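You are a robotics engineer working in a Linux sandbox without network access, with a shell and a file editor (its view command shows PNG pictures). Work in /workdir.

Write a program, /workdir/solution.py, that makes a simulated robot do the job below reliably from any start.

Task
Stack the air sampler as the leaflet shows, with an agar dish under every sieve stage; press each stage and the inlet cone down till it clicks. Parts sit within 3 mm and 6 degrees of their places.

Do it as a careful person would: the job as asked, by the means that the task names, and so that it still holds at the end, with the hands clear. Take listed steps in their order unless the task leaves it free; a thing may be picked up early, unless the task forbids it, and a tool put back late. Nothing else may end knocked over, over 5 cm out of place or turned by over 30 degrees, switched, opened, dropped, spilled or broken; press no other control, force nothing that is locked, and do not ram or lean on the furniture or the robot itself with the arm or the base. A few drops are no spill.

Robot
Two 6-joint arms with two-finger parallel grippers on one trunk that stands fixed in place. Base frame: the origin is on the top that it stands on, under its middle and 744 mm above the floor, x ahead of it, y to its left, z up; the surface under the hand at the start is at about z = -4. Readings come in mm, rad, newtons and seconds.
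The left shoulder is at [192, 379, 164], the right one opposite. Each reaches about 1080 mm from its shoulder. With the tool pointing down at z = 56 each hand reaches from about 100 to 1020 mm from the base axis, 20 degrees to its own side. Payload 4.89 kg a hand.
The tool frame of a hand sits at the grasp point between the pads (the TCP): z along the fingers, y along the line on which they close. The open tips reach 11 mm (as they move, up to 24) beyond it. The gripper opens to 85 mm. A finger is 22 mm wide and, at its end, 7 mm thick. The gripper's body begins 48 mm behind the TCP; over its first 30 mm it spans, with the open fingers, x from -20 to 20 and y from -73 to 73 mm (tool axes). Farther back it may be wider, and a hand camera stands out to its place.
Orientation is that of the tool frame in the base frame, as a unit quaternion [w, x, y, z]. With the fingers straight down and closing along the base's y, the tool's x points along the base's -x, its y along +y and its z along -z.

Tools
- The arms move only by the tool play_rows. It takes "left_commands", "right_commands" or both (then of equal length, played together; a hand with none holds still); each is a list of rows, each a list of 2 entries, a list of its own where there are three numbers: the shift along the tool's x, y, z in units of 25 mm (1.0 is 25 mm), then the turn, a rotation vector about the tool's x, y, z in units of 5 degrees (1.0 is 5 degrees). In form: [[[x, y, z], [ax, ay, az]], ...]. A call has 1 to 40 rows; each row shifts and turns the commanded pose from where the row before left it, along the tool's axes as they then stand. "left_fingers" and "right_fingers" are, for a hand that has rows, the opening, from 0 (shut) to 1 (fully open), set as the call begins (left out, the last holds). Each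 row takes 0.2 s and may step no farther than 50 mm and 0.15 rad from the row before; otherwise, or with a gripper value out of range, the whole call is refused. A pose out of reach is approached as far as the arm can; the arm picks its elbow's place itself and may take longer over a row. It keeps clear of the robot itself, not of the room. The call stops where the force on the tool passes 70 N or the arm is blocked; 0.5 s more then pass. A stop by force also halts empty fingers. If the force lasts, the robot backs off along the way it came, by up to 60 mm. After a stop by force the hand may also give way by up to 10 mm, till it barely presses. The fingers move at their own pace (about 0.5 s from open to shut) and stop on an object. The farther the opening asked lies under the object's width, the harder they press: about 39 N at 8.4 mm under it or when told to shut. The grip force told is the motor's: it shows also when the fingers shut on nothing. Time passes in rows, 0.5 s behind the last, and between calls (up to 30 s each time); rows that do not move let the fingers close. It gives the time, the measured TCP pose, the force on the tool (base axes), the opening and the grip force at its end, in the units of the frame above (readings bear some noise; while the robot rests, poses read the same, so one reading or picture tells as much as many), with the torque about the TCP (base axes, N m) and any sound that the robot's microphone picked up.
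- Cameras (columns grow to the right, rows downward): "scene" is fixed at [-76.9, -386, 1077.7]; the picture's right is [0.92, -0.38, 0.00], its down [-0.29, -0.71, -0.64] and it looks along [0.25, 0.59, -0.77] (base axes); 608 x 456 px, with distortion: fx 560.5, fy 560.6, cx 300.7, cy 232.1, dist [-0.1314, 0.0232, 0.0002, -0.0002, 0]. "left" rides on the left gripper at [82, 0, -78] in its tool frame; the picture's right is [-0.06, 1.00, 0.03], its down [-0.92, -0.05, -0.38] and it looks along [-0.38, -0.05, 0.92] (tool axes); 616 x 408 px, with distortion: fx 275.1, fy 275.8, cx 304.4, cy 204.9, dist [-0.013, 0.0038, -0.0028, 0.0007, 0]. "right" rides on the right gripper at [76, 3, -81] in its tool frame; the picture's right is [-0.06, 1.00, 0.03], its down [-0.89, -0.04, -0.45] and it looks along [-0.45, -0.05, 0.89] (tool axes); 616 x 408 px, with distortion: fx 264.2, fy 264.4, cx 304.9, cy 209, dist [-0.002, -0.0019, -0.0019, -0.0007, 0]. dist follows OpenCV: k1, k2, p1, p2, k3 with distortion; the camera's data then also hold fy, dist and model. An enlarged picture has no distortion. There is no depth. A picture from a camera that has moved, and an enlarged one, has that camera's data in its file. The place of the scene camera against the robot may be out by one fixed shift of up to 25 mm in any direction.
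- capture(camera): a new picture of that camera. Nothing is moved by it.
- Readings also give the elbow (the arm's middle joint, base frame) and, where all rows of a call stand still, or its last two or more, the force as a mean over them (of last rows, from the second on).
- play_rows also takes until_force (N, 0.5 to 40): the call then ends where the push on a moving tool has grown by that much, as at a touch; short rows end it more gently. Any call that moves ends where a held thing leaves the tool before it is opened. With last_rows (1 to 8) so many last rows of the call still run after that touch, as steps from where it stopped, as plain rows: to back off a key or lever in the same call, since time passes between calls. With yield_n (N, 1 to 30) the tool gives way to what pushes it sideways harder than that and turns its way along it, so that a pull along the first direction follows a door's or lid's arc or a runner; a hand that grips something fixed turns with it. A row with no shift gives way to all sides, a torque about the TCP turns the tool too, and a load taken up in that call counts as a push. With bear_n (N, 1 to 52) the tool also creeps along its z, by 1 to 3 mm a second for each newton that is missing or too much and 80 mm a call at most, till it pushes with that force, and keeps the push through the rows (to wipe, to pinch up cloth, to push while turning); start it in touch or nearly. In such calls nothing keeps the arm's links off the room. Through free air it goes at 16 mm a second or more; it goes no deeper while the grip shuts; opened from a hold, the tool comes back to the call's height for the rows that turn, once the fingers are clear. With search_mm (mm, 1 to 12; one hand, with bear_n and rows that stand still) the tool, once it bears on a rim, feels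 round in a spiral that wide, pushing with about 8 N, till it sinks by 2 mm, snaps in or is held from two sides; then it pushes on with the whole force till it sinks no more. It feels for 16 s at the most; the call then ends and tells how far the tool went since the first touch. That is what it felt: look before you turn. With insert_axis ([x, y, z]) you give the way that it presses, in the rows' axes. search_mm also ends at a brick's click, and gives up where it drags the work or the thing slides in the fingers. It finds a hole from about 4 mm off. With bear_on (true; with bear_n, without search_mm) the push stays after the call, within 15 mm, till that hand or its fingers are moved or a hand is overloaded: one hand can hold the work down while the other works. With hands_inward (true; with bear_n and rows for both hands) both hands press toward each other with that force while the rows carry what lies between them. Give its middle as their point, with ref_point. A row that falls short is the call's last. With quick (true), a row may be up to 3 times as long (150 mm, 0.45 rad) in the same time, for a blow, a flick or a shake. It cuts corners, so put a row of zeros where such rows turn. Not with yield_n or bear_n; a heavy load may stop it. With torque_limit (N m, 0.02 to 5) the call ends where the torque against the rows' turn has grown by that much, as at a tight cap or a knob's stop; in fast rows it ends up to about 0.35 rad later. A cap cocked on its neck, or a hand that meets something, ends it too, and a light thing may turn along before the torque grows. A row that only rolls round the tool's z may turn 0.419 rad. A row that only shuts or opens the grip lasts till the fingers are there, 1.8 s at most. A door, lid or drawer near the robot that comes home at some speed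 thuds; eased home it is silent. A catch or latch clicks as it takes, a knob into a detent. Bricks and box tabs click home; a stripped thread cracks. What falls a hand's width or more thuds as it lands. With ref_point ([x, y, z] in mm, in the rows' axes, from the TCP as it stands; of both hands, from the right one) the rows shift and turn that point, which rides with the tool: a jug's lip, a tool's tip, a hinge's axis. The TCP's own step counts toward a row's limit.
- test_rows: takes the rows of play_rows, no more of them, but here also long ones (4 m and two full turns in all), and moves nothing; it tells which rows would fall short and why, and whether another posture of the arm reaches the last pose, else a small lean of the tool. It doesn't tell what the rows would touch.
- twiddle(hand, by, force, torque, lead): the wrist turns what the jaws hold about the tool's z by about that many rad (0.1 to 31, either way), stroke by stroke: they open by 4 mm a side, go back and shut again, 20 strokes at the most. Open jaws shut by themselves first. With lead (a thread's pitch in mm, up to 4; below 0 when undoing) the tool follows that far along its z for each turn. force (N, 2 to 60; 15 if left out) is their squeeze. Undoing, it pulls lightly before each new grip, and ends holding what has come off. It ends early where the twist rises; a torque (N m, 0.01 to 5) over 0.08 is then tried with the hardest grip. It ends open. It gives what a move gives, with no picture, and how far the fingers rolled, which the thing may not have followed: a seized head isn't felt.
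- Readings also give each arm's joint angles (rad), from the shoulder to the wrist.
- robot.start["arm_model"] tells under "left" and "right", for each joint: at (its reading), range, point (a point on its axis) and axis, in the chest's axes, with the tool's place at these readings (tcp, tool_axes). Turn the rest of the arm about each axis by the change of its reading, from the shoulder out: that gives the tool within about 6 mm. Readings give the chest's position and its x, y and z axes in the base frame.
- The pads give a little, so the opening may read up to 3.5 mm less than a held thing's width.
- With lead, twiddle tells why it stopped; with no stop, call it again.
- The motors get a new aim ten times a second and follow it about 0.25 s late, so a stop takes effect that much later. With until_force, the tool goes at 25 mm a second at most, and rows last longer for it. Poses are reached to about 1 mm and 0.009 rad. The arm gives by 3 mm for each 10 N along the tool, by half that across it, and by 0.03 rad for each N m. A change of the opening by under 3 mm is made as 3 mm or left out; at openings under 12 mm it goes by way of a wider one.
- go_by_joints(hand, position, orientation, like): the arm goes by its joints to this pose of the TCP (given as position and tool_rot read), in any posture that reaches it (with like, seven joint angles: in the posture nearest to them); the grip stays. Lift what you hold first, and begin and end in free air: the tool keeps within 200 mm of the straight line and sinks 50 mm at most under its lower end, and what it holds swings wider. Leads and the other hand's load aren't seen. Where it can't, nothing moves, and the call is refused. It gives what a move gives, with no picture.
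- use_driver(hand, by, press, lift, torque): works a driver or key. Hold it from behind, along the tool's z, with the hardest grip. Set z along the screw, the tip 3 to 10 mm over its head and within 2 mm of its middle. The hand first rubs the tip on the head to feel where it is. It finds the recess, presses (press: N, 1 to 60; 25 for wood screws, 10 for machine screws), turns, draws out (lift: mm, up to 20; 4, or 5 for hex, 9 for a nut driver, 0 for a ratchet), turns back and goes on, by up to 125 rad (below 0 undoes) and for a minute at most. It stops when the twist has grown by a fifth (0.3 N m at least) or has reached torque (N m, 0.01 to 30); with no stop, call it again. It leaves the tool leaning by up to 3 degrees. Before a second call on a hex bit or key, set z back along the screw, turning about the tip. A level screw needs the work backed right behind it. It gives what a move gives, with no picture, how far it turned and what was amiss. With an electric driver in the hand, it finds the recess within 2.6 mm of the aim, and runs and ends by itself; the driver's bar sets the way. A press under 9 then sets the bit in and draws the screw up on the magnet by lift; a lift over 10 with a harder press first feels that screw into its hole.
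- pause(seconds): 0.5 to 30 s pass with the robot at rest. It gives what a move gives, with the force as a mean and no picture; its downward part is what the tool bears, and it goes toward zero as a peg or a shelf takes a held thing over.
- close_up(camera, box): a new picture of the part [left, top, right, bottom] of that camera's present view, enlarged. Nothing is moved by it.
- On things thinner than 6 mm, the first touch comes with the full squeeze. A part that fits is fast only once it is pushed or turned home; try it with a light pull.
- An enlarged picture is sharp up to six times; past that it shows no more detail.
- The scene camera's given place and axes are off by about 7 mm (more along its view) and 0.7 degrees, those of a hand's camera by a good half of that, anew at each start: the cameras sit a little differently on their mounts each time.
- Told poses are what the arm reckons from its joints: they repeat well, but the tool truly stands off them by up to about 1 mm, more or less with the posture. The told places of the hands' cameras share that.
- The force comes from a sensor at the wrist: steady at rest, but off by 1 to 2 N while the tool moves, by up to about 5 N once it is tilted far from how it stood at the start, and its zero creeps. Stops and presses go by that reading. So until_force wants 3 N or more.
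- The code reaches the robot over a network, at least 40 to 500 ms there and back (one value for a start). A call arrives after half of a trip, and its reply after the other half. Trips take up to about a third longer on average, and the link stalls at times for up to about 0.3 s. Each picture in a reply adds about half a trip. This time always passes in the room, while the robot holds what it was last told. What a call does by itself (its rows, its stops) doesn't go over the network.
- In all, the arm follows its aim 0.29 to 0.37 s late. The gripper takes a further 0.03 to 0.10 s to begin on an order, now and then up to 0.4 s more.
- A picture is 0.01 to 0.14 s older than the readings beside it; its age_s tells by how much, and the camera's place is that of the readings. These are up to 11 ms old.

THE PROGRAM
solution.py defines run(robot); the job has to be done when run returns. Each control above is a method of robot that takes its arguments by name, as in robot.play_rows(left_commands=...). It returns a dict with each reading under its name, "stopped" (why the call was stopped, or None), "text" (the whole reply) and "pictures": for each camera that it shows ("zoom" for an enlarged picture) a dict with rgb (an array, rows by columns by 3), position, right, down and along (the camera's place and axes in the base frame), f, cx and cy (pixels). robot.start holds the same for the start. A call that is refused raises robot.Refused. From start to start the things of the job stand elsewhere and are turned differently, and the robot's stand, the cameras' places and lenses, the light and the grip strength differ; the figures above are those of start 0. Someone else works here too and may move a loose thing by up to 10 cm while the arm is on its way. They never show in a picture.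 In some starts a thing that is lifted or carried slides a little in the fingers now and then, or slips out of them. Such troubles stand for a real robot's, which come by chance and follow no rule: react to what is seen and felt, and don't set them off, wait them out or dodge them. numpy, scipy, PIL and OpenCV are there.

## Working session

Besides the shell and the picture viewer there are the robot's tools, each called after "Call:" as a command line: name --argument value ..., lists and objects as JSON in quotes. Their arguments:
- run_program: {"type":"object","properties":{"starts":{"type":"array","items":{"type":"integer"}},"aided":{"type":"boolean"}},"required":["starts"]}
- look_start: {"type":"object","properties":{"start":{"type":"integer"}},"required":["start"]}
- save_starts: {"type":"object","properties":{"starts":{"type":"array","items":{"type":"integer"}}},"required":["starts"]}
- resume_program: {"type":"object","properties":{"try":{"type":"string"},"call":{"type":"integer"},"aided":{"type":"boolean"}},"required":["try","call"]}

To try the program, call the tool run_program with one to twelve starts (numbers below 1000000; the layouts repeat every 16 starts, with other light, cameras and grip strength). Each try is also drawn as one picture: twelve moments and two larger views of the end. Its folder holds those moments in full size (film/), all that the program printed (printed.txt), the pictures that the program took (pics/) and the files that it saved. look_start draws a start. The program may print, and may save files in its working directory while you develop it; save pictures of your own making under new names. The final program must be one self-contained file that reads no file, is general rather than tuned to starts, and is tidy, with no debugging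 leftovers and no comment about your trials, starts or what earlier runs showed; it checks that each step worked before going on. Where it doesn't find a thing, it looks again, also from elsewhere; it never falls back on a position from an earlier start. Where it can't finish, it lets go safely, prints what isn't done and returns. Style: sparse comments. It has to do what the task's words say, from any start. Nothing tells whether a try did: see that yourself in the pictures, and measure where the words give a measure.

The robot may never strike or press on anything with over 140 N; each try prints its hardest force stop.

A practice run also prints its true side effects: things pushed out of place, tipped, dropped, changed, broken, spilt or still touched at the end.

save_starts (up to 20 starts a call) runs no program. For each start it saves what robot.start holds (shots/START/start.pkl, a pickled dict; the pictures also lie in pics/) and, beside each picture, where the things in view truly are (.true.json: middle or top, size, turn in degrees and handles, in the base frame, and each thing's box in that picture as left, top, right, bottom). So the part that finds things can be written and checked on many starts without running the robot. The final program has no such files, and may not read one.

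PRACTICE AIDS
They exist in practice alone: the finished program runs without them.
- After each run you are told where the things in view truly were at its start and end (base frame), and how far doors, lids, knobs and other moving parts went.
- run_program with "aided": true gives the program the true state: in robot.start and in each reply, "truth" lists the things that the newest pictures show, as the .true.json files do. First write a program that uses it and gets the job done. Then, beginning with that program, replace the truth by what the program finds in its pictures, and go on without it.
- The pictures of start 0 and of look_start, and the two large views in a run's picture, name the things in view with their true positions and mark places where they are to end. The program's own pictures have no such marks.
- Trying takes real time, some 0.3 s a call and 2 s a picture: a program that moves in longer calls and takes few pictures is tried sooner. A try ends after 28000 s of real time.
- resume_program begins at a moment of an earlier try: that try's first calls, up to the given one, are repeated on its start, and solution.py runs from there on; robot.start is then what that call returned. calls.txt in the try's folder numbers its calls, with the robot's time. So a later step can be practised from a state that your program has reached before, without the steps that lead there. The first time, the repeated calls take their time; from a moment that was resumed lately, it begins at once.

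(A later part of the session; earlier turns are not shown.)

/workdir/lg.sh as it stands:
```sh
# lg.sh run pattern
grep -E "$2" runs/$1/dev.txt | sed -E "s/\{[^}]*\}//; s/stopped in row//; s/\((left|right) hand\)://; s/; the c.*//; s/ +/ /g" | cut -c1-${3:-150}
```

```bash
cd /workdir && grep -v "NOREACH r route" runs/031*/dev.txt | sed -E "s/\{'until[^}]*\}//; s/; the c.*//; s/F \[[^]]*\]//; s/ +/ /g" | grep -v "^ *rad\|^$" | cut -c1-130 | head -16
```

```text
AT [ 184.2 -423.2 45.7 0.26 0.55] 247.40682264511378
 1146 r feel<release<let_go 16 [ 184.2 -423.1 23.4 0.26 0.55] w 37.5 16.7 stopped in row 14 (right hand): touch
 1147 r fingers<release<let_go 2 [ 184.2 -423.1 23.3 0.26 0.55] w 54.0 0.1 
 1150 r move<back_off<let_go 4 [ 184.6 -422.4 68.2 0.26 0.54] w 54.0 0.0 
 1154 r move<try_go 12 [ 431.5 -420.3 379.3 0.01 0. ] w 54.0 0.0 
REST True
```

```bash
cd /workdir && grep "NOREACH" runs/031*/dev.txt | tr -s ' ' | sed -n '1p;2p;3p' | cut -c1-330; sed -n '1063,1071p' runs/029_start329/calls.txt | paste -sd'|'
```

```text
 NOREACH r route<let_go<_run_code 1 [ 184.2 -423.2 65.7 0.26 0.55] right hand would fall short: row 1 (row 1: the arm would meet the robot's body; short by 20.0 mm and 0.0 rad; no clear posture reaches the last pose from here; it does with the tool turned by [0.105, 0.227, -0.105] rad about the base axes)
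 NOREACH r route<let_go<_run_code 3 [ 184.2 -423.2 65.7 0.26 0.55] right hand would fall short: row 1 (row 1: the arm would meet the robot's body; short by 20.0 mm and 0.0 rad; no clear posture reaches the last pose from here; it does with the tool turned by [0.105, 0.227, -0.105] rad about the base axes)
 NOREACH r route<let_go<_run_code 5 [ 184.2 -423.2 65.7 0.26 0.55] right hand would fall short: row 1, 2 (row 1: the arm would meet the robot's body; short by 20.0 mm and 0.0 rad; no clear posture reaches the last pose from here; it does with the tool turned by [0.105, 0.227, -0.105] rad about the base axes)
1063 1106.0 s play_rows|1064 1106.5 s close_up|1065 1110.2 s play_rows|1066 1111.5 s play_rows|1067 1113.1 s play_rows|1068 1115.1 s play_rows|1069 1116.6 s play_rows|1070 1117.1 s test_rows|1071 1117.6 s test_rows
```

```bash
cd /workdir && cat mk.sh && wc -l src/*.py && cat src/b_arm.py
```

```text
cd /workdir; cat src/a_base.py src/b_arm.py src/c_see.py src/d_job.py > solution.py
for x in "$@"; do cat src/z_$x.py >> solution.py; done
python3 -c "import solution" && wc -l solution.py; rm -f dev.txt pics.pkl
  137 src/a_base.py
   40 src/arm0.py
  183 src/b_arm.py
  269 src/c_see.py
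  687 src/d_job.py
   23 src/x_pairs.py
   33 src/x_reach.py
   61 src/z_dev.py
   11 src/z_drop.py
   15 src/z_edge.py
   10 src/z_flip.py
    6 src/z_stuck.py
 1475 total


class Arm:
    UPPER, FORE, OFFSET, WRIST, HAND = 425.0, 392.0, 134.0, 100.0, 242.0

    def __init__(self, robot, side, readings):
        self.robot, self.side, self.readings = robot, side, readings
        self.base = np.add(robot.start["arm_model"][side]["point"][0], robot.start["chest position"])
        self.inward = 1.0 if side == "right" else -1.0
        self.correction = np.zeros(6)
        self.calibrated = False
        self.load = None
        self.lens = self.capture()
        position, turn = self.frame()
        self.lens.told_place = turn.T @ (self.lens.told_place - position)
        self.lens.told_axes = turn.T @ self.lens.told_axes
        # The lean that puts the view straight down midway between the picture's edge and a held part.
        camera, edge = self.lens.told_place, self.lens.told_axes @ [0, -self.lens.middle[1] / self.lens.focal[1], 1]
        self.peek = (np.arctan2(-edge[0], edge[2]) + np.arctan2(camera[0] - STAGE.radius, 24 - camera[2])) / 2

    def read(self, name):
        return np.array(self.readings[f"{self.side}_{name}"], float)

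    def frame(self):
        return self.read("position"), Rotation.from_quat(np.roll(self.read("tool_rot"), -1)).as_matrix()

    @property
    def tool(self):
        position, turn = self.frame()
        return pose(position, np.arctan2(-turn[0, 1], turn[1, 1]), np.arctan2(turn[2, 0], -turn[2, 2]))

    @property
    def width(self):
        return float(self.read("gripper_width"))

    def distance(self, point):
        return norm(point[..., :2] - self.base[:2])

    def bearing(self, point):
        return np.arctan2(point[..., 1] - self.base[1], point[..., 0] - self.base[0])

    def wrist(self, tool):
        """The wrist's centre, and the heading of the plane in which the links swing."""
        centre = tool[..., :3] - self.HAND * axes(tool)[..., 2]
        aside = np.arcsin(np.minimum(1, self.OFFSET / self.distance(centre)))
        return centre, self.bearing(centre) - self.inward * aside

    def roll(self, tool):
        return wrap(tool[..., 3] - self.wrist(tool)[1])

    def rest(self, swing):
        """A high pose, swung outward by this angle."""
        return at_height(pose(self.base + 370 * heading(-self.inward * swing), -self.inward * swing), HIGH)

    def detour(self, goal, height, radius):
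        """Stops to the goal that cross over at no less than this height and this distance from the base."""
        up, over = (at_height(tool, max(tool[2], height)) for tool in (self.tool, goal))
        wide = [tool + np.r_[(radius - self.distance(tool)) * heading(self.bearing(tool)), 0, 0]
                for tool in (up, over) if self.distance(tool) < radius]
        return [up, *wide, over, goal]

    def spheres(self, path, opening):
        """Centres (one set for each pose) and radii of spheres that cover the hand, its load and the arm."""
        half, tip = opening / 2, tip_reach(opening)
        finger = [(x, half + 4, tip - z, 5) for x in (-6, 6) for z in (5, 15, 25)]
        finger += [(0, half + 12, tip - 42, 15), (0, half / 2 + 32, -38, 18), (0, 50, -62, 23), (0, 18, -70, 23)]
        camera = self.lens.told_place
        hand = finger + [(x, -y, z, r) for x, y, z, r in finger] + [(0, 0, z, 45) for z in (-115, -150, -190)]
        hand += [(camera[0], y, camera[2] - 10, 28) for y in (-15, 15)] + [(0, 0, -self.HAND, 62)]
        if self.load:
            radius = self.load.kind.radius
            hand += [(*(radius - 6) * heading(a)[:2], tip, 6) for a in np.arange(8) * np.pi / 4]
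        hand = np.array(hand)
        turn = axes(path)
        centres, radii = [path[:, None, :3] + hand[:, :3] @ turn.transpose(0, 2, 1)], [hand[:, 3]]

        wrist, swing = self.wrist(path)
        aside = heading(swing + self.inward * np.pi / 2)
        knuckle = wrist - self.inward * self.WRIST * unit(np.cross(turn[..., 2], aside))
        end = knuckle - self.OFFSET * aside
        span, along = norm(end - self.base)[:, None], unit(end - self.base)
        out = np.minimum((span ** 2 + self.UPPER ** 2 - self.FORE ** 2) / (2 * span), self.UPPER)
        elbow = self.base + out * along + np.sqrt(self.UPPER ** 2 - out ** 2) * self.inward * np.cross(along, aside)
        shoulder = self.base + 155 * aside
        for a, b, radius, count in ((wrist, knuckle, 48, 3), (knuckle, end - 30 * aside, 50, 5), (end, elbow, 50, 9),
                                    (elbow + 140 * aside, shoulder, 62, 9), (shoulder, self.base + 0 * aside, 62, 4)):
            centres.append(np.linspace(a, b, count, axis=1))
            radii.append(np.full(count, radius))
        return np.concatenate(centres, 1), np.concatenate(radii)

    def gaps_to(self, other, path, opening):
        """How near each sphere of this arm comes to the other arm."""
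        (centres, radii), (theirs, their_radii) = self.spheres(path, opening), other.spheres(other.tool[None], OPEN)
        return (norm(centres[:, :, None] - theirs) - their_radii).min((0, 2)) - radii

    def path(self, stops, stride=35.0, turn=0.13):
        """Poses from here through the stops, swinging round the base and keeping the roll in its range."""
        polar = [np.array([self.distance(t), self.bearing(t), t[2], self.wrist(t)[1] + self.roll(t), t[4]])
                 for t in (self.tool, *stops)]
        legs = []
        for a, b in zip(polar, polar[1:]):
            length = norm((b - a)[:3] * [1, max(a[0], b[0]), 1])
            count = int(max(length / stride, norm((b - a)[3:]) / turn)) + 1
            legs.append(np.linspace(a, b, count + 1))
        steps = np.concatenate(legs)[1:]
        return np.c_[self.base[:2] + steps[:, :1] * heading(steps[:, 1])[:, :2], steps[:, 2:]]

    def rows(self, path):
        position, turn = self.frame()
        rows = []
        for tool in path:
            spin = Rotation.from_matrix(turn.T @ axes(tool)).as_rotvec(degrees=True)
            rows.append([(turn.T @ (tool[:3] - position) / 25).tolist(), (spin / 5).tolist()])
            position, turn = tool[:3], axes(tool)
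        return rows

    def reaches(self, stops):
        try:
            reply = self.robot.test_rows(**{f"{self.side}_commands": self.rows(self.path(stops, 120, 0.45))})
        except self.robot.Refused:
            return False
        return not any("short" in key for key in reply)

    def play(self, rows, opening=None, **options):
        if opening is not None:
            options[f"{self.side}_fingers"] = float(np.clip(opening / OPEN, 0, 1))
        reply = self.robot.play_rows(**{f"{self.side}_commands": rows}, **options)
        self.readings.update(reply)
        if not reply["stopped"] and rows[0] is not STILL and any("out of reach" in key for key in reply):
            raise Retry("a pose is out of reach")
        return reply

    def move(self, *stops, stride=35.0):
        rows = self.rows(self.path(stops, stride))
        for first in range(0, len(rows), 40):
            reply = self.play(rows[first:first + 40])
            if "left the tool" in str(reply["stopped"]) and not self.load and len(stops) == 1:
                # Fingers that come off a pressed rim are taken for a lost grip.
                reply = self.play(self.rows(self.path(stops, stride)))
            if reply["stopped"]:
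                raise Retry(reply["stopped"])

    def back_off(self):
        for inward in (0, 15, -15, 45, -45):
            goal = raised(self.tool, 45) - np.r_[inward * heading(self.bearing(self.tool)), 0, 0]
            if self.reaches([goal]):
                self.move(goal, stride=15)
                return

    def settle(self, goal):
        self.move(goal, stride=15)
        error = goal - self.tool
        if norm(error[:2]) > 0.8:
            self.move(np.r_[goal[:3] - 0.4 * error[:3], goal[3:]])

    def feel(self, goal):
        """Move gently toward the goal; tell whether something was touched on the way."""
        stride = max(2.0, norm((goal - self.tool)[:3]) / 30)
        return bool(self.play(self.rows(self.path([goal], stride)), until_force=4)["stopped"])

    def fingers(self, opening):
        if self.play([STILL] * 2, opening)["stopped"]:
            self.play([STILL] * 2, opening)

    def grips(self, width, excess=8.0):
        return self.read("grasp_force") > 6 and width - 6 < self.width < width + excess

    def capture(self):
        return View(self.robot.capture(camera=self.side)["pictures"][self.side], self.correction)

    def zoom(self, point, radius):
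        position, turn = self.frame()
        ring = point + radius * heading(np.arange(12) * np.pi / 6)
        pixels = np.clip(self.lens.project((ring - position) @ turn), 0, self.lens.size)
        if np.ptp(pixels, axis=0).min() < 20:
            raise Retry("the place is out of view")
        box = [int(v) for v in (*pixels.min(0), *pixels.max(0))]
        return View(self.robot.close_up(camera=self.side, box=box)["pictures"]["zoom"], self.correction)

    def camera_over(self, tool):
        """A pose at the same height whose camera stands straight above this pose's TCP, and sees it."""
        tool = leaning(tool, max(tool[4], self.peek))
        return tool - np.r_[(axes(tool) @ self.lens.place)[:2], 0, 0, 0]
```

```bash
cd /workdir && cat src/d_job.py
```

```text
class Bench:
    """What is known of the bench, and how to look and move about in it."""

    def __init__(self, robot):
        readings = dict(robot.start)
        self.arms = [Arm(robot, side, readings) for side in ("left", "right")]
        self.cloud = self.scenery = np.empty((0, 3))
        self.snags = np.empty((0, 3))
        self.loose, self.stack = [], []
        self.first_views, self.last_views = [], deque(maxlen=16)
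        self.builder = None
        self.scale = 1.0
        self.turns = cycle((-1.2, 0.5, -0.5, 1.2, 0.0))

    def nearest_arms(self, point):
        return sorted(self.arms, key=lambda arm: arm.distance(point))

    def other(self, arm):
        return next(each for each in self.arms if each is not arm)

    def obstacles(self, without=None):
        points = [self.scenery, [-1000 * UP]]
        for thing in self.loose + self.stack:
            if thing is not without and all(thing is not arm.load for arm in self.arms):
                kind = thing.kind
                shoulder = PITCH if kind is CONE else kind.height - RECESS
                rings = [(r, shoulder) for r in np.arange(kind.radius, 15, -14)] + [(kind.rim, kind.height)]
                points += [polar_grid(thing.foot + self.scale * z * UP, [self.scale * r], 36)[0] for r, z in rings]
        return cKDTree(np.concatenate(points))

    @staticmethod
    def gaps(arm, path, obstacles, opening=None):
        centres, radii = arm.spheres(np.array(path), opening or arm.width)
        over_trays = np.where(radii > 20, centres[..., 2] - 12, np.inf)
        return np.minimum(obstacles.query(centres, distance_upper_bound=120)[0], over_trays) - radii

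    def route(self, arm, goal):
        """Stops of the lowest clear way to a pose, or None."""
        obstacles = self.obstacles()
        at_ends = self.gaps(arm, [arm.tool, goal], obstacles).min(0)
        heights = np.arange(min(arm.tool[2], goal[2]) + 20, HIGH + 60, 50)
        ways = [[goal]] + [arm.detour(goal, z, radius) for z in heights for radius in (0, 340)]
        for margin, stops in product((15, 4, -4), ways):
            clear = self.gaps(arm, arm.path(stops, 10, 0.1), obstacles) >= np.minimum(margin, at_ends - 4)
            if clear.all() and arm.reaches(stops):
                return stops
        return None

    def go(self, arm, goal):
        stops = self.route(arm, goal)
        if not stops:
            raise Retry("there is no clear way")
        arm.move(*stops)

    def try_go(self, arm, goal, margin=10.0):
        stops = self.gaps(arm, [goal], self.obstacles()).min() > margin and self.route(arm, goal)
        if stops:
            arm.move(*stops)
        return bool(stops)

    def make_room(self, arm):
        other = self.other(arm)
        for swing in (1.0, 0.5, 0.0) if self.stack else (0.0,):
            if norm((other.tool - other.rest(swing))[:3]) < 20 or self.try_go(other, other.rest(swing)):
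                return

    def overlook(self, point, turn):
        """Two views, side by side, from high above a point; None if no arm gets there."""
        for arm in self.nearest_arms(point):
            self.make_room(arm)
            for swing, twist in product((0, 0.35, -0.35, 0.7), (turn, 0, -turn) if turn else (0,)):
                bearing = arm.bearing(point) + arm.inward * swing
                post = arm.base + np.clip(arm.distance(point), 290, 650) * heading(bearing)
                middle = arm.camera_over(at_height(pose(post, bearing + arm.inward * twist, 0.15), HIGH))
                pair = [self.wide_view(arm) for y in (-28, 28) if self.try_go(arm, shifted(middle, [0, y, 0]), 25)]
                if len(pair) == 2:
                    return pair
        return None

    def wide_view(self, arm):
        view = arm.capture()
        for each in self.arms:
            centres, radii = each.spheres(each.tool[None], each.width)
            view.robot_spheres += zip(centres[0], radii)
        self.last_views.append(view)
        return view

    def add_relief(self, pair):
        if pair:
            points = relief(pair)
            self.cloud = np.r_[self.cloud, points[np.minimum(*(arm.distance(points) for arm in self.arms)) > 120]]

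    def map_scenery(self, things):
        """Take in the leaflet, and whatever else stands round the pump and its parts."""
        pump = things[0].foot
        self.add_relief(self.overlook(pump, -1.5))
        leaflet = whole_board(self.cloud, pump)
        if len(leaflet):
            self.add_relief(self.overlook(0.8 * leaflet.mean(0) + 0.2 * pump, 0.0))
            leaflet = whole_board(self.cloud, pump)
        rest = self.cloud[cKDTree(leaflet).query(self.cloud)[0] > 20]
        for thing in things:
            rest = rest[norm((rest - thing.foot)[:, :2]) > thing.kind.radius + 18]
        solid = cKDTree(rest).query_ball_point(rest, 40, return_length=True) >= 30
        self.scenery = np.r_[leaflet, rest[solid]]

    def search(self, wanted, first, then=(), levels=(0.0,), plausible=lambda thing: True):
        """Look at the first places, then at others, till the wanted number of each kind is clearly seen."""
        around = [arm.base + reach * heading(arm.inward * swing) for arm in self.nearest_arms(first[0])
                  for reach, swing in ((380, 0.9), (380, -0.9), (600, 0))]
        places, checked, seen, best = [*first, *then, *around], [], [], []
        for look in range(len(places) + 10):
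            pumps = [thing.foot for thing in self.stack + best if thing.kind is PUMP and thing.sure]
            if pumps and look >= len(first):
                places = [place for place in places if norm((place - pumps[0])[:2]) < 520]
            leads = [thing for thing in best if not thing.sure and look >= len(first)]
            leads = [thing for thing in leads if norm(thing.foot - leads[0].foot) < 250]
            if look >= len(first) and not leads and (len(best) == sum(wanted.values()) or not places):
                break
            point = np.mean([thing.foot for thing in leads], 0) if leads else places.pop(0)
            pair = self.overlook(point, 0.0 if look < len(first) else next(self.turns))
            checked += [lead for lead in leads if len(leads) == 1 or all(view.shows(lead.foot) for view in pair or ())]
            seen = [thing for thing in seen if thing not in checked]
            if not self.stack:
                self.add_relief(pair)
            for thing in (t for kind in wanted for level in levels if pair for t in spot_twice(pair, kind, level)):
                second_look = any(norm((thing.foot - lead.foot)[:2]) < 30 for lead in checked)
                thing.sure = thing.score > 0.72 and (thing.sure or second_look)
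                if plausible(thing) and (thing.sure or not second_look):
                    seen.append(thing)
            seen = distinct(seen)
            best = [thing for kind, count in wanted.items() for thing in [t for t in seen if t.kind is kind][:count]]
        return [thing for thing in best if thing.score > 0.72]

    def changed_places(self, radius, count=5):
        """Where the bench shows most of about this size that was not there at first and is no known part."""
        pump = self.stack[0].foot
        grid = level_grid(pump + TRAY / 2 * UP, 520, 2.0)
        change = edge_share(self.last_views, grid, 0) - edge_share(self.first_views, grid, 1)
        change = ndimage.gaussian_filter(np.maximum(change, 0) ** 2, radius / 4) * (1 - norm(grid - pump) / 800)
        change[cKDTree(self.obstacles().data[:, :2]).query(grid[..., :2])[0] < 15] = 0
        change[change < ndimage.maximum_filter(change, 35)] = 0
        return grid.reshape(-1, 3)[np.argsort(-change, None)[:count]]

    def bare_place(self, part, suitable):
        """A free, flat and suitable place near a part and the pump, well within the builder's reach."""
        pump = self.stack[0].foot
        middle = np.r_[(part.foot + pump)[:2] / 2, pump[2]]
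        grid = level_grid(middle, 300, 2.0)
        bare = np.zeros(grid.shape[:2], bool)
        apart = cKDTree(self.obstacles(part).data[:, :2]).query(grid[..., :2])[0]
        reach = self.builder.distance(grid)
        untried = (reach > 285) & (reach < 800) & (apart < 170)
        for turn in (0.0, next(self.turns)):
            for view in self.overlook(middle, turn) or ():
                bare |= bare_table(view, grid, abs(norm(grid - pump) - 1.2 * PUMP.radius) < 15)
            room = 2.0 * ndimage.distance_transform_edt(np.pad(bare, 1))[1:-1, 1:-1]
            spare = np.minimum(room - 4, apart - 22) - part.kind.radius
            cost = norm(grid - middle) - 12 * np.minimum(spare, 12)
            cost -= 2 * sum(np.minimum(arm.distance(grid), 300) for arm in self.arms)
            while (free := untried & (spare >= 0)).any():
                place = grid[free][cost[free].argmin()]
                if suitable(place):
                    return place
                untried &= norm(grid - place) > 40
        raise Retry("there is no free place")

    def width(self, part):
        return 2 * self.scale * part.kind.radius

    def grasp_pose(self, part, foot, yaw, tilt):
        tips = foot + max(GRIP_HEIGHT, 2.5 + 11 * abs(np.sin(tilt))) * UP - 9 * np.sin(tilt) * heading(yaw)
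        return shifted(pose(tips, yaw, tilt), [0, 0, -tip_reach(self.width(part))])

    def approach(self, arm, part, foot, tilts=(0.0,), yaws=COMPASS, swing=0.0):
        """Poses to look at and to grip a part standing at `foot`; None if the arm has none.

        With `swing`, there is also room to change the hand's lean by that much.
        """
        obstacles, options = self.obstacles(part), []
        opening = self.width(part) + PLAY
        snags = cKDTree(self.snags[norm(self.snags - foot) < 80, :2])
        for tilt, yaw in product(tilts, yaws):
            grasp = self.grasp_pose(part, foot, yaw, tilt)
            hover = raised(grasp, part.kind.height + 25)
            look = arm.camera_over(leaning(hover, tilt + swing / 2))
            stops = [look, hover, grasp, self.grasp_pose(part, foot, yaw, tilt + swing)]
            sweep = np.concatenate([np.linspace(a, b, 7) for a, b in zip(stops, stops[1:])])
            gaps = self.gaps(arm, sweep, obstacles, opening).min(0)
            roll = abs(arm.roll(sweep)).max()
            if roll < 2.8 and gaps.min() > (6 if swing else -3):
                tight = np.r_[20 - gaps, 20 - arm.gaps_to(self.other(arm), sweep, opening),
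                              14 - snags.query(fingertips(grasp, opening)[:, :2])[0],
                              0.4 * (230 - arm.distance(arm.wrist(grasp)[0]))]
                options.append((norm(np.maximum(0, tight)) + 3 * roll + 20 * abs(tilt), stops))
        for _, (look, hover, *lowest) in sorted(options, key=lambda option: option[0]):
            nearer = lowest - np.r_[5 * heading(arm.bearing(hover)) + 5 * UP, 0, 0]
            probes = [hover, *nearer, raised(nearer[0], LIFT + 15)]
            if any(arm.reaches(way + probes) for way in ([look], arm.detour(look, 250, 340))):
                return Poses(look, lowest[0])
        return None

    def measure(self, arm, thing, slack=14.0):
        """Where the foot of a thing under the camera is; one that looks too large stands on something."""
        kind, face = thing.kind, self.scale * thing.kind.face * UP
        view = arm.zoom(thing.foot + face, 38 + slack)
        centre, size = trace(view, kind, thing.foot + face, slack)
        thing.hue = appraise(view, kind, centre)[1]
        thing.upturned = upside_down(view, kind, centre, size / self.scale)
        by_size = view.place + (centre - view.place) * self.scale / size
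        return (by_size if by_size[2] > centre[2] + 8 and not thing.upturned else centre) - face, view

    def calibrate(self, arm, thing, height_doubt):
        """Learn how the hand's camera sits from views of one thing; return the thing's relative size."""
        self.make_room(arm)
        guess, sights = thing.foot + self.scale * thing.kind.face * UP, []
        aside = 55 if thing.kind is PUMP else 0
        for turn, height, shift in ((0, 170, -aside), (0, 170, aside), (-2.2, 120, 0), (-1.1, 70, 0),
                                    (0, 70, 0), (1.1, 70, 0), (2.0, 120, 0)):
            yaw = arm.bearing(guess) + arm.inward * turn
            tool = arm.camera_over(pose(guess + height * UP + shift * heading(yaw + np.pi / 2), yaw))
            if self.try_go(arm, tool):
                view = arm.zoom(guess, 50)
                centre, size = trace(view, thing.kind, guess, 22)
                sights.append((view, (centre - view.place) @ view.axes / size))
        if len(sights) < 4:
            raise Retry("too few views to calibrate the camera")

        def misses(p):
            arm.correction[:] = p[:6]
            across = [np.cross(p[6:] - view.place, unit(view.axes @ ray)) for view, ray in sights]
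            sizes = np.array([norm(p[6:] - view.place) / norm(ray) for view, ray in sights])
            return np.r_[np.ravel(across) / 0.2, (sizes - sizes.mean()) / 0.004,
                         p[:3] / [2.5, 2.5, 6], p[3:6] / 0.007, (p[8] - guess[2]) / height_doubt]

        fit = least_squares(misses, np.r_[np.zeros(6), guess], x_scale="jac").x
        if abs(misses(fit)).max() > 10:
            arm.correction[:] = 0
            raise Retry("the calibration views disagree")
        arm.calibrated = True
        size = np.median([norm(fit[6:] - view.place) / norm(ray) for view, ray in sights])
        thing.foot = fit[6:] - size * thing.kind.face * UP
        return size


class Job(Bench):
    def __init__(self, robot):
        super().__init__(robot)
        self.steps = [step for colour in HUES for step in ((DISH, "dish"), (STAGE, colour))] + [(CONE, "cone")]
        self.hues = dict(HUES)
        self.rim_height = None
        self.last_grasp = None
        self.sizes, self.tried = [], []
        self.unsure = False
        self.stack_lost = False

    @property
    def to_do(self):
        return self.steps[max(0, len(self.stack) - 1):]

    def run(self):
        self.persist(self.prepare, 3)
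        while self.to_do:
            self.persist(self.add_next, 12)

    def persist(self, step, attempts):
        for _ in range(attempts):
            try:
                for arm in self.arms:
                    self.let_go(arm)
                return step()
            except Retry as trouble:
                print(f"Trouble: {trouble}.")
                self.unsure = True
        raise GiveUp("a step keeps failing")

    def prepare(self):
        self.loose, self.stack, self.unsure = [], [], False
        self.survey()
        self.gauge()

    def survey(self):
        for arm in self.arms:
            arm.move(at_height(arm.tool, HIGH))
        for arm in sorted(self.arms, key=lambda arm: -arm.inward * arm.bearing(arm.tool)):
            arm.move(arm.rest(0.0))
        wanted = Counter([PUMP] + [kind for kind, _ in self.steps])
        found = self.search(wanted, [arm.base + [290, 0, 0] for arm in self.arms])
< truncated lines 291-376 >
...):
        return norm((part.foot - self.stack[-1].foot)[:2]) < 35

    def tries(self, part):
        """How often taking this part from where it lies has come to nothing."""
        return sum(norm((part.foot - place)[:2]) < 25 for place in self.tried)

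    def add_next(self):
        arm, (kind, name) = self.builder, self.to_do[0]
        if self.stack_lost:
            self.find_stack()
        if self.unsure or all(part.name != name for part in self.loose):
            self.find_parts(kind)
        choice = [part for part in self.loose if part.name == name]
        choice.sort(key=lambda part: (not self.on_stack(part), self.tries(part), abs(arm.distance(part.foot) - 400)))
        if not choice:
            self.seek_on_side(kind)
            raise Retry(f"no {name} is to be seen")
        self.make_room(arm)
        part = choice[0]
        if not (self.on_stack(part) and self.finish(part)):
            part, poses = self.choose(choice)
            grasp = self.take_aim(arm, part, poses)
            if part.upturned:
                self.turn_over(part)
                raise Retry(f"a {kind.name} lay upside down")
            closest = hue_gap(part.hue, list(self.hues.values())).min()
            if kind is STAGE and hue_gap(part.hue, self.hues[name]) > closest + 7:
                raise Retry(f"this stage is not the {name} one")
            self.put_on(part, self.pick(arm, part, grasp))
            if not self.finish(part):
                raise Retry(f"the {kind.name} is not home")
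            self.tried.pop()
        self.loose.remove(part)
        self.stack.append(part)

    def choose(self, parts):
        """One of the parts, and the builder's poses for it. One that it cannot take from above is moved first."""
        for part in parts:
            poses = (self.tries(part) < 2 or self.on_stack(part)) and self.approach(self.builder, part, part.foot)
            if poses:
                return part, poses
        return parts[0], self.relocate(parts[0])

    def enlist(self, arm):
        """Calibrate an arm's camera on a part that is near it, unless that has been done."""
        if not arm.calibrated:
            marks = [thing for thing in (*self.loose, self.stack[-1]) if thing.kind is not CONE]
            self.calibrate(arm, replace(min(marks, key=lambda mark: abs(arm.distance(mark.foot) - 400))), 1.5)

    def relocate(self, part, **manner):
        """Move a part, by either arm, to where the builder can take it in this manner; return its poses there."""
        place = self.bare_place(part, lambda place: self.approach(self.builder, part, place, **manner))
        for arm in self.nearest_arms(part.foot):
            self.make_room(arm)
            for tilts in ((0.0,), (0.3, -0.3), (0.55, -0.5), (0.8,)):
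                poses = self.approach(arm, part, part.foot, tilts)
                there = poses and self.approach(arm, part, place, [poses.grasp[4]])
                if there:
                    self.enlist(arm)
                    self.pick(arm, part, self.take_aim(arm, part, poses))
                    self.set_down(arm, there.grasp)
                    self.tried.pop()
                    part.foot = place
                    self.make_room(self.builder)
                    poses = self.approach(self.builder, part, place, **manner)
                    if poses:
                        return poses
        raise Retry(f"the {part.name} is out of reach")

    def turn_over(self, part):
        """Right a part in two quarter turns about the fingers' closing line; in between it stands on its edge."""
        arm, width = self.builder, self.width(part)

        def quarter_turn(hold):
            middle = shifted(arm.tool, hold)
            self.go(arm, shifted(leaning(middle, FULL_LEAN - np.pi / 2), -hold))
            arm.feel(at_height(arm.tool, part.foot[2] + 12))
            arm.fingers(width + 7)
            arm.load = None
            return shifted(arm.tool, hold)

        poses = self.relocate(part, tilts=[FULL_LEAN], swing=-np.pi / 2)
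        first_hold = self.pick(arm, part, self.take_aim(arm, part, poses))
        on_edge = quarter_turn(first_hold + self.scale * part.kind.height / 2 * UP @ axes(arm.tool))
        second_hold = np.array([0, 0, tip_reach(width) - 8])
        arm.move(shifted(leaning(on_edge, FULL_LEAN), -second_hold))
        self.grip(arm, part)
        arm.move(raised(arm.tool, 18), stride=12)
        quarter_turn(second_hold)
        arm.fingers(width + PLAY)
        self.tried.pop()

    def seek_on_side(self, kind):
        """Look closely where the bench has changed; a part that lies on its side there is laid flat."""
        sightings = []
        for arm, (rank, place) in product(self.arms, enumerate(self.changed_places(kind.radius))):
            guess = place + self.scale * kind.radius * UP
            looks = [arm.camera_over(pose(guess + 220 * UP, arm.bearing(place) + turn)) for turn in (0, 1.5, -1.5)]
            self.make_room(arm)
            if arm.distance(place) < 850 and any(self.try_go(arm, look) for look in looks):
                score, middle, yaw = side_outline(arm.zoom(guess, 75), kind, guess, self.scale)
                score += 0.12 * (rank == 0)
                if score > 0.55 and all(norm((middle - part.foot)[:2]) > 25 for part in self.loose):
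                    sightings.append((score + 0.1 * arm.calibrated, arm, Thing(kind, middle - 18 * UP), yaw))
        for _, arm, part, yaw in sorted(sightings, key=lambda sighting: -sighting[0]):
            manner = ([-0.5], [yaw]) if kind is CONE else ([0.0, -0.3, 0.3], [yaw, yaw + np.pi])
            self.make_room(arm)
            if poses := self.approach(arm, part, part.foot, *manner):
                self.lay_flat(arm, part, poses.grasp)
                raise Retry(f"a {kind.name} lay on its side")

    def lay_flat(self, arm, part, grasp):
        place = self.bare_place(part, lambda place: self.approach(arm, part, place, [FULL_LEAN]))
        self.make_room(arm)
        arm.fingers(self.width(part) + PLAY)
        self.go(arm, raised(grasp, 60))
        there = self.approach(arm, part, place, [FULL_LEAN])
        if not there:
            raise Retry("the free place is out of reach")
        self.straddle(arm, part, grasp, 16)
        arm.move(raised(self.grip(arm, part, 4.0), LIFT), stride=12)
        self.set_down(arm, there.grasp)

    def pick(self, arm, part, grasp):
        """Take a part and lift it; return where its foot is in the tool's frame."""
        kind, awry = part.kind, self.tries(part) > 2
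        self.snags = np.r_[self.snags, fingertips(grasp, arm.width)]
        if not awry and not part.upturned:
            face = part.foot + self.scale * kind.face * UP
            roundest(arm.zoom(face, 40), kind, face, 6)
        self.straddle(arm, part, grasp, 0.55 * min(kind.height, STAGE.height) + 5 * awry)
        grasp = self.grip(arm, part, 8.0 if awry else 1.8)
        arm.move(raised(grasp, LIFT), stride=12)
        self.snags = self.snags[norm(self.snags - part.foot) > 80]
        return (part.foot - grasp[:3]) @ axes(grasp) * [1, 0, 1]

    def grip(self, arm, part, excess=8.0):
        """Close the fingers on a part and try it with a light pull; return the pose in which they closed."""
        width = self.width(part)
        arm.fingers(width - (5 if part.kind is DISH else 9))
        grasp = arm.tool
        if not arm.grips(width, excess):
            arm.fingers(width + PLAY)
            raise Retry(f"the {part.kind.name} is not gripped squarely")
        if arm.feel(raised(grasp, 8)):
            if self.on_stack(part) and arm.grips(width):
                self.shift_stack(part.foot)
            arm.fingers(width + PLAY)
            raise Retry(f"the {part.kind.name} does not come up freely")
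        if not self.on_stack(part):
            self.last_grasp = grasp
        arm.load = part
        return grasp

    def take_aim(self, arm, part, poses):
        """See just where a part is and what lies round it, and come down over it; return the pose to grip it."""
        self.tried.append(part.foot)
        arm.fingers(self.width(part) + PLAY)
        self.go(arm, poses.look)
        part.foot, view = self.measure(arm, part)
        edges = straight_edges(view, part.foot + 10 * UP, self.scale * part.kind.radius)
        if len(edges) and abs(poses.grasp[4]) < 1:
            self.snags = np.r_[self.snags, edges]
            poses = self.approach(arm, part, part.foot, [poses.grasp[4]]) or poses
        grasp = self.grasp_pose(part, part.foot, *poses.grasp[3:])
        self.go(arm, at_height(grasp, arm.tool[2]))
        arm.move(raised(grasp, part.kind.height), stride=15)
        return grasp

    def straddle(self, arm, part, grasp, highest):
        """Lower the open fingers round a part; where they touch what it stands on, learn the height of its foot."""
        touched = arm.feel(grasp if self.on_stack(part) else raised(grasp, -15))
        above = fingertips(arm.tool, arm.width)[:, 2].min() - part.foot[2]
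        if touched and above > highest:
            raise Retry("something is in the fingers' way")
        if touched and above < 1.5:
            part.foot[2] += above
            grasp = raised(grasp, above)
        growth = tip_reach(self.width(part)) - tip_reach(arm.width)
        arm.move(at_height(grasp, max(grasp[2], arm.tool[2] + touched * (growth + 0.5))))

    def carry(self, arm, goal):
        """Take the held part to a pose, keeping it low over the bench as far as that way is clear."""
        low = arm.path([at_height(goal, arm.tool[2])], 10, 0.1)
        clear = np.append(self.gaps(arm, low, self.obstacles()).min(1) > 8, False).argmin()
        if clear > 6 and arm.reaches([low[clear - 4]]):
            arm.move(low[clear - 4])
        self.go(arm, goal)

    def release(self, arm, grasp):
        arm.feel(raised(grasp, -4))
        arm.fingers(self.width(arm.load) + PLAY)
        arm.load = None

    def set_down(self, arm, grasp):
        height = arm.load.kind.height
        self.carry(arm, raised(grasp, LIFT))
        self.release(arm, grasp)
        arm.move(raised(arm.tool, height + 25), stride=15)

    def find_seat(self, part):
        """Go to the stack, and see where the foot of the next part belongs."""
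        top = self.stack[-1]
        self.carry(self.builder, self.stack_poses(part).look)
        self.stack_lost = True
        foot, view = self.measure(self.builder, top)
        self.stack_lost = False
        self.shift_stack(self.rim_round(view, foot) if top.kind is DISH else foot)
        return np.r_[top.foot[:2], self.rim_height - self.scale * RECESS]

    def rim_round(self, view, dish):
        return centre_rings(view, np.r_[dish[:2], self.rim_height], 22.5 * self.scale, 30.5 * self.scale)

    def put_on(self, part, hold):
        """Lower the held part into its seat; it is in when it has sunk to the seat's depth."""
        arm, width = self.builder, self.width(part)
        foot = self.find_seat(part)
        goal = shifted(pose(foot, arm.tool[3]), -hold)
        leeway = 1.2 if part.kind is DISH else 2.5

        def lower(x, y):
            aim = shifted(goal, [x, y, 0])
            arm.settle(raised(aim, 12))
            touched = arm.feel(raised(aim, -4))
            if not arm.grips(width):
                raise Retry(f"the {part.kind.name} slipped from the fingers")
            return touched

        arm.move(at_height(goal, arm.tool[2]), stride=20)
        for attempt, shift in enumerate(((0, 0), (0, 0), (2, 0), (-2, 0), (4, 0), (-4, 0))):
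            if attempt == 1 and lower(0, 4):
                # The part may have slid in the fingers: its height on the rim tells by how much.
                goal[2] = arm.tool[2] - self.scale * RECESS
                arm.move(raised(arm.tool, 6))
            if not lower(*shift):
                break
            if arm.tool[2] > goal[2] + leeway:
                arm.play([STILL] * 7, bear_n=4, yield_n=1)
            if arm.tool[2] < goal[2] + leeway:
                part.foot = foot
                self.sizes.append((arm.width + PAD_GIVE) / (2 * part.kind.radius))
                self.scale = np.median(self.sizes)
                arm.fingers(width + PLAY)
                arm.load = None
                return arm.move(raised(arm.tool, part.kind.height + 12), stride=12)
            arm.move(raised(arm.tool, 8))
        arm.move(raised(goal, 35), stride=12)
        raise Retry(f"the {part.kind.name} does not go into its seat")

    def finish(self, part):
        """Look at a part on top of the stack, press it unless it is a dish, and tell whether it is home."""
        self.go(self.builder, self.stack_poses(part).look)
        part.foot, view = self.measure(self.builder, part)
        if norm((part.foot - self.stack[-1].foot)[:2]) > 3:
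            return False
        part.foot[2] = self.rim_height - self.scale * RECESS
        if part.kind is DISH:
            return norm((part.foot - self.rim_round(view, part.foot))[:2]) < 1.7
        return self.press(part)

    def rim_pose(self, thing, yaw):
        """The pose in which both fingertips rest on the thing's top rim."""
        return pose(thing.foot + (self.scale * thing.kind.height + tip_reach(self.rim_opening(thing))) * UP, yaw)

    def rim_opening(self, thing):
        return 2 * self.scale * thing.kind.rim - 7

    def feel_rim(self, on_rim, doubt=9.0):
        arm = self.builder
        arm.settle(raised(on_rim, doubt))
        if not arm.feel(raised(on_rim, -doubt)):
            raise Retry("the rim is not felt")
        return arm.tool[2] - tip_reach(arm.width)

    def press(self, part):
        arm = self.builder
        on_rim = self.rim_pose(part, arm.tool[3])
        home = part.foot[2] + self.scale * part.kind.height
        arm.fingers(self.rim_opening(part))
        arm.move(at_height(on_rim, arm.tool[2]))
        height, clicked = self.feel_rim(on_rim, 14), False
        if height < home + 3.5:
            for force in (25, 38, 52):
                clicked = "snap" in str(arm.play([STILL] * 6, bear_n=force).get("heard"))
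                if clicked:
                    break
            height = self.feel_rim(on_rim)
        arm.move(raised(on_rim, 30), stride=15)
        if height > home + (2.0 if clicked else 0.5):
            return False
        self.rim_height = height
        part.foot[2] += height - home
        return True

    def withdraw(self):
        for arm in self.arms:
            try:
                self.let_go(arm)
                self.try_go(arm, at_height(arm.tool, HIGH))
            except Retry as trouble:
                print(f"The {arm.side} hand could not withdraw: {trouble}.")


def run(robot):
    job = Job(robot)
    try:
        job.run()
        print("The sampler is stacked.")
    except (GiveUp, robot.Refused) as reason:
        print(f"Stopped, as {reason}. Not stacked: {', '.join(name for _, name in job.to_do)}.")
    job.withdraw()
```

```bash
cd /workdir && sed -n 288,380p src/d_job.py; cat src/z_stuck.py; sed -n 1,60p src/a_base.py
```

```text
            arm.move(arm.rest(0.0))
        wanted = Counter([PUMP] + [kind for kind, _ in self.steps])
        found = self.search(wanted, [arm.base + [290, 0, 0] for arm in self.arms])
        if not found or found[0].kind is not PUMP:
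            raise Retry("the pump is not to be seen")
        stages = self.name_stages(found, 45)
        if len(stages) < len(HUES) or any(hue_gap(stage.hue, HUES[stage.name]) > 30 for stage in stages):
            raise Retry("not all stages are to be seen")
        self.hues = {stage.name: stage.hue for stage in stages}
        self.map_scenery(found)
        self.first_views = list(self.last_views)
        self.stack, self.loose = found[:1], found[1:]
        self.builder = self.nearest_arms(found[0].foot)[0]

    def name_stages(self, things, doubt):
        """Share out the colours still to be stacked; a stage that matches none gets one that is left over."""
        stages = [thing for thing in things if thing.kind is STAGE]
        colours = [name for kind, name in self.to_do if kind is STAGE]
        gaps = hue_gap([stage.hue for stage in stages], [self.hues[name] for name in colours])
        for i, j in zip(*linear_sum_assignment(np.minimum(gaps, doubt) ** 2 + np.arange(len(colours)))):
            stages[i].name = colours[j]
        return stages

    def gauge(self):
        """Calibrate the builder's camera on the pump, and feel the height of the base's rim."""
        arm, pump = self.builder, self.stack[0]
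        self.scale = self.calibrate(arm, pump, 8.0)
        self.sizes = [self.scale]
        seen = pump.foot + self.scale * PUMP.height * UP
        yaw = self.stack_poses(Thing(DISH, seen)).grasp[3]
        on_rim = self.rim_pose(pump, yaw)
        arm.fingers(self.rim_opening(pump))
        self.go(arm, raised(on_rim, 35))
        self.rim_height = self.feel_rim(on_rim, 22)
        arm.move(raised(on_rim, 35))
        arm.correction[:3] += UP @ axes(arm.camera_over(on_rim)) @ arm.lens.told_axes * (self.rim_height - seen[2])
        pump.foot[2] += self.rim_height - seen[2]
        for part in self.loose:
            part.foot[2] = pump.foot[2] + TRAY

    def find_parts(self, kind):
        """Find the loose parts of a kind anew: on the table, on the pump or on the stack."""
        pump = self.stack[0]
        others = [part for part in self.loose if part.kind is not kind]
        spans = {pump.foot[2] + TRAY: (60, np.inf), pump.foot[2] + 0.8 * PUMP.height: (30, PUMP.radius),
                 self.rim_height: (0, 35)}

        def plausible(thing):
            near, far = spans[min(spans, key=lambda level: abs(level - thing.foot[2]))]
            taken = any(norm(thing.foot - other.foot) < 22 for other in others)
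            return near <= norm((thing.foot - pump.foot)[:2]) < far and not taken

        count = sum(each is kind for each, _ in self.to_do)
        known = [part.foot for part in self.loose if part.kind is kind] or [pump.foot]
        found = self.search({kind: count}, [np.median(known, 0)], [pump.foot], spans, plausible)
        self.name_stages(found, 13)
        self.loose, self.unsure = others + found, False

    def find_stack(self):
        top = self.stack[-1]
        found = self.search({top.kind: 1}, [top.foot], [], [top.foot[2]], lambda t: norm(t.foot - top.foot) < 130)
        if not found:
            if top.kind is DISH:
                self.stack.pop()
            raise Retry("the top of the stack is not to be seen")
        self.shift_stack(found[0].foot)
        self.stack_lost = False

    def let_go(self, arm):
        """Put back what the hand still holds, or else put it down on the spot, and lift the hand clear."""
        if arm.load and arm.read("grasp_force") > 6 and arm.width > 8:
            if self.route(arm, raised(self.last_grasp, LIFT)):
                self.carry(arm, raised(self.last_grasp, LIFT))
            self.release(arm, at_height(arm.tool, self.last_grasp[2] - TRAY))
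        arm.load = None
        if self.unsure and arm.tool[2] < HIGH - 60:
            arm.back_off()

    def shift_stack(self, axis):
        for thing in self.stack:
            thing.foot = np.r_[axis[:2], thing.foot[2]]

    def stack_poses(self, part):
        poses = self.approach(self.builder, part, self.stack[-1].foot + self.scale * self.stack[-1].kind.height * UP)
        if poses is None:
            raise Retry("the stack is out of reach")
        return poses

    def on_stack(self, part):
        return norm((part.foot - self.stack[-1].foot)[:2]) < 35

    def tries(self, part):
        """How often taking this part from where it lies has come to nothing."""

def run(robot):
    robot.start.setdefault('arm_model',{s:{'point':[[60,y,0]]} for s,y in(('left',420),('right',-420))})
    j=Job(robot);a=j.arms[1];log('AT',a.tool,a.distance(a.wrist(a.tool)[0]))
    a.load=Thing(DISH,np.array([177,-425,-2.]));j.last_grasp=raised(a.tool,-22);j.unsure=True
    j.let_go(a);log('REST',j.try_go(a,a.rest(0.0)))
"""Stack the six-stage air sampler: dish, stage, ..., inlet cone. Lengths in mm, angles in rad."""
from collections import Counter, deque, namedtuple
from dataclasses import dataclass, replace
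from itertools import cycle, product

import cv2
import numpy as np
from scipy import ndimage
from scipy.cluster.hierarchy import fcluster, linkage
from scipy.optimize import least_squares, linear_sum_assignment, minimize
from scipy.spatial import cKDTree
from scipy.spatial.transform import Rotation

UP = np.array([0.0, 0.0, 1.0])
STILL = [[0.0, 0.0, 0.0], [0.0, 0.0, 0.0]]
HIGH = 380.0
OPEN = 85.0
COMPASS = np.arange(24) * np.pi / 12

Poses = namedtuple("Poses", "look grasp")


class Retry(Exception):
    """A step did not work, and may be tried again."""


class GiveUp(Exception):
    """The job cannot go on."""


def norm(v):
    return np.linalg.norm(v, axis=-1)


def unit(v):
    return v / np.maximum(norm(v), 1e-9)[..., None]


def wrap(angle):
    return (angle + np.pi) % (2 * np.pi) - np.pi


def heading(angle):
    return np.stack([np.cos(angle), np.sin(angle), np.zeros_like(angle)], -1)


def tip_reach(opening):
    return np.interp(opening, [0, 25, 37, 46, 56, 70, 85], [24.1, 23.9, 22.8, 21.7, 19.8, 16.4, 11.0])


def pose(point, yaw, tilt=0.0):
    """A tool pose: TCP, the heading that its camera faces, and its lean about the closing line."""
    return np.array([*point, yaw, tilt], float)


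def raised(tool, by):
    return tool + np.array([0, 0, by, 0, 0])


def at_height(tool, z):
```

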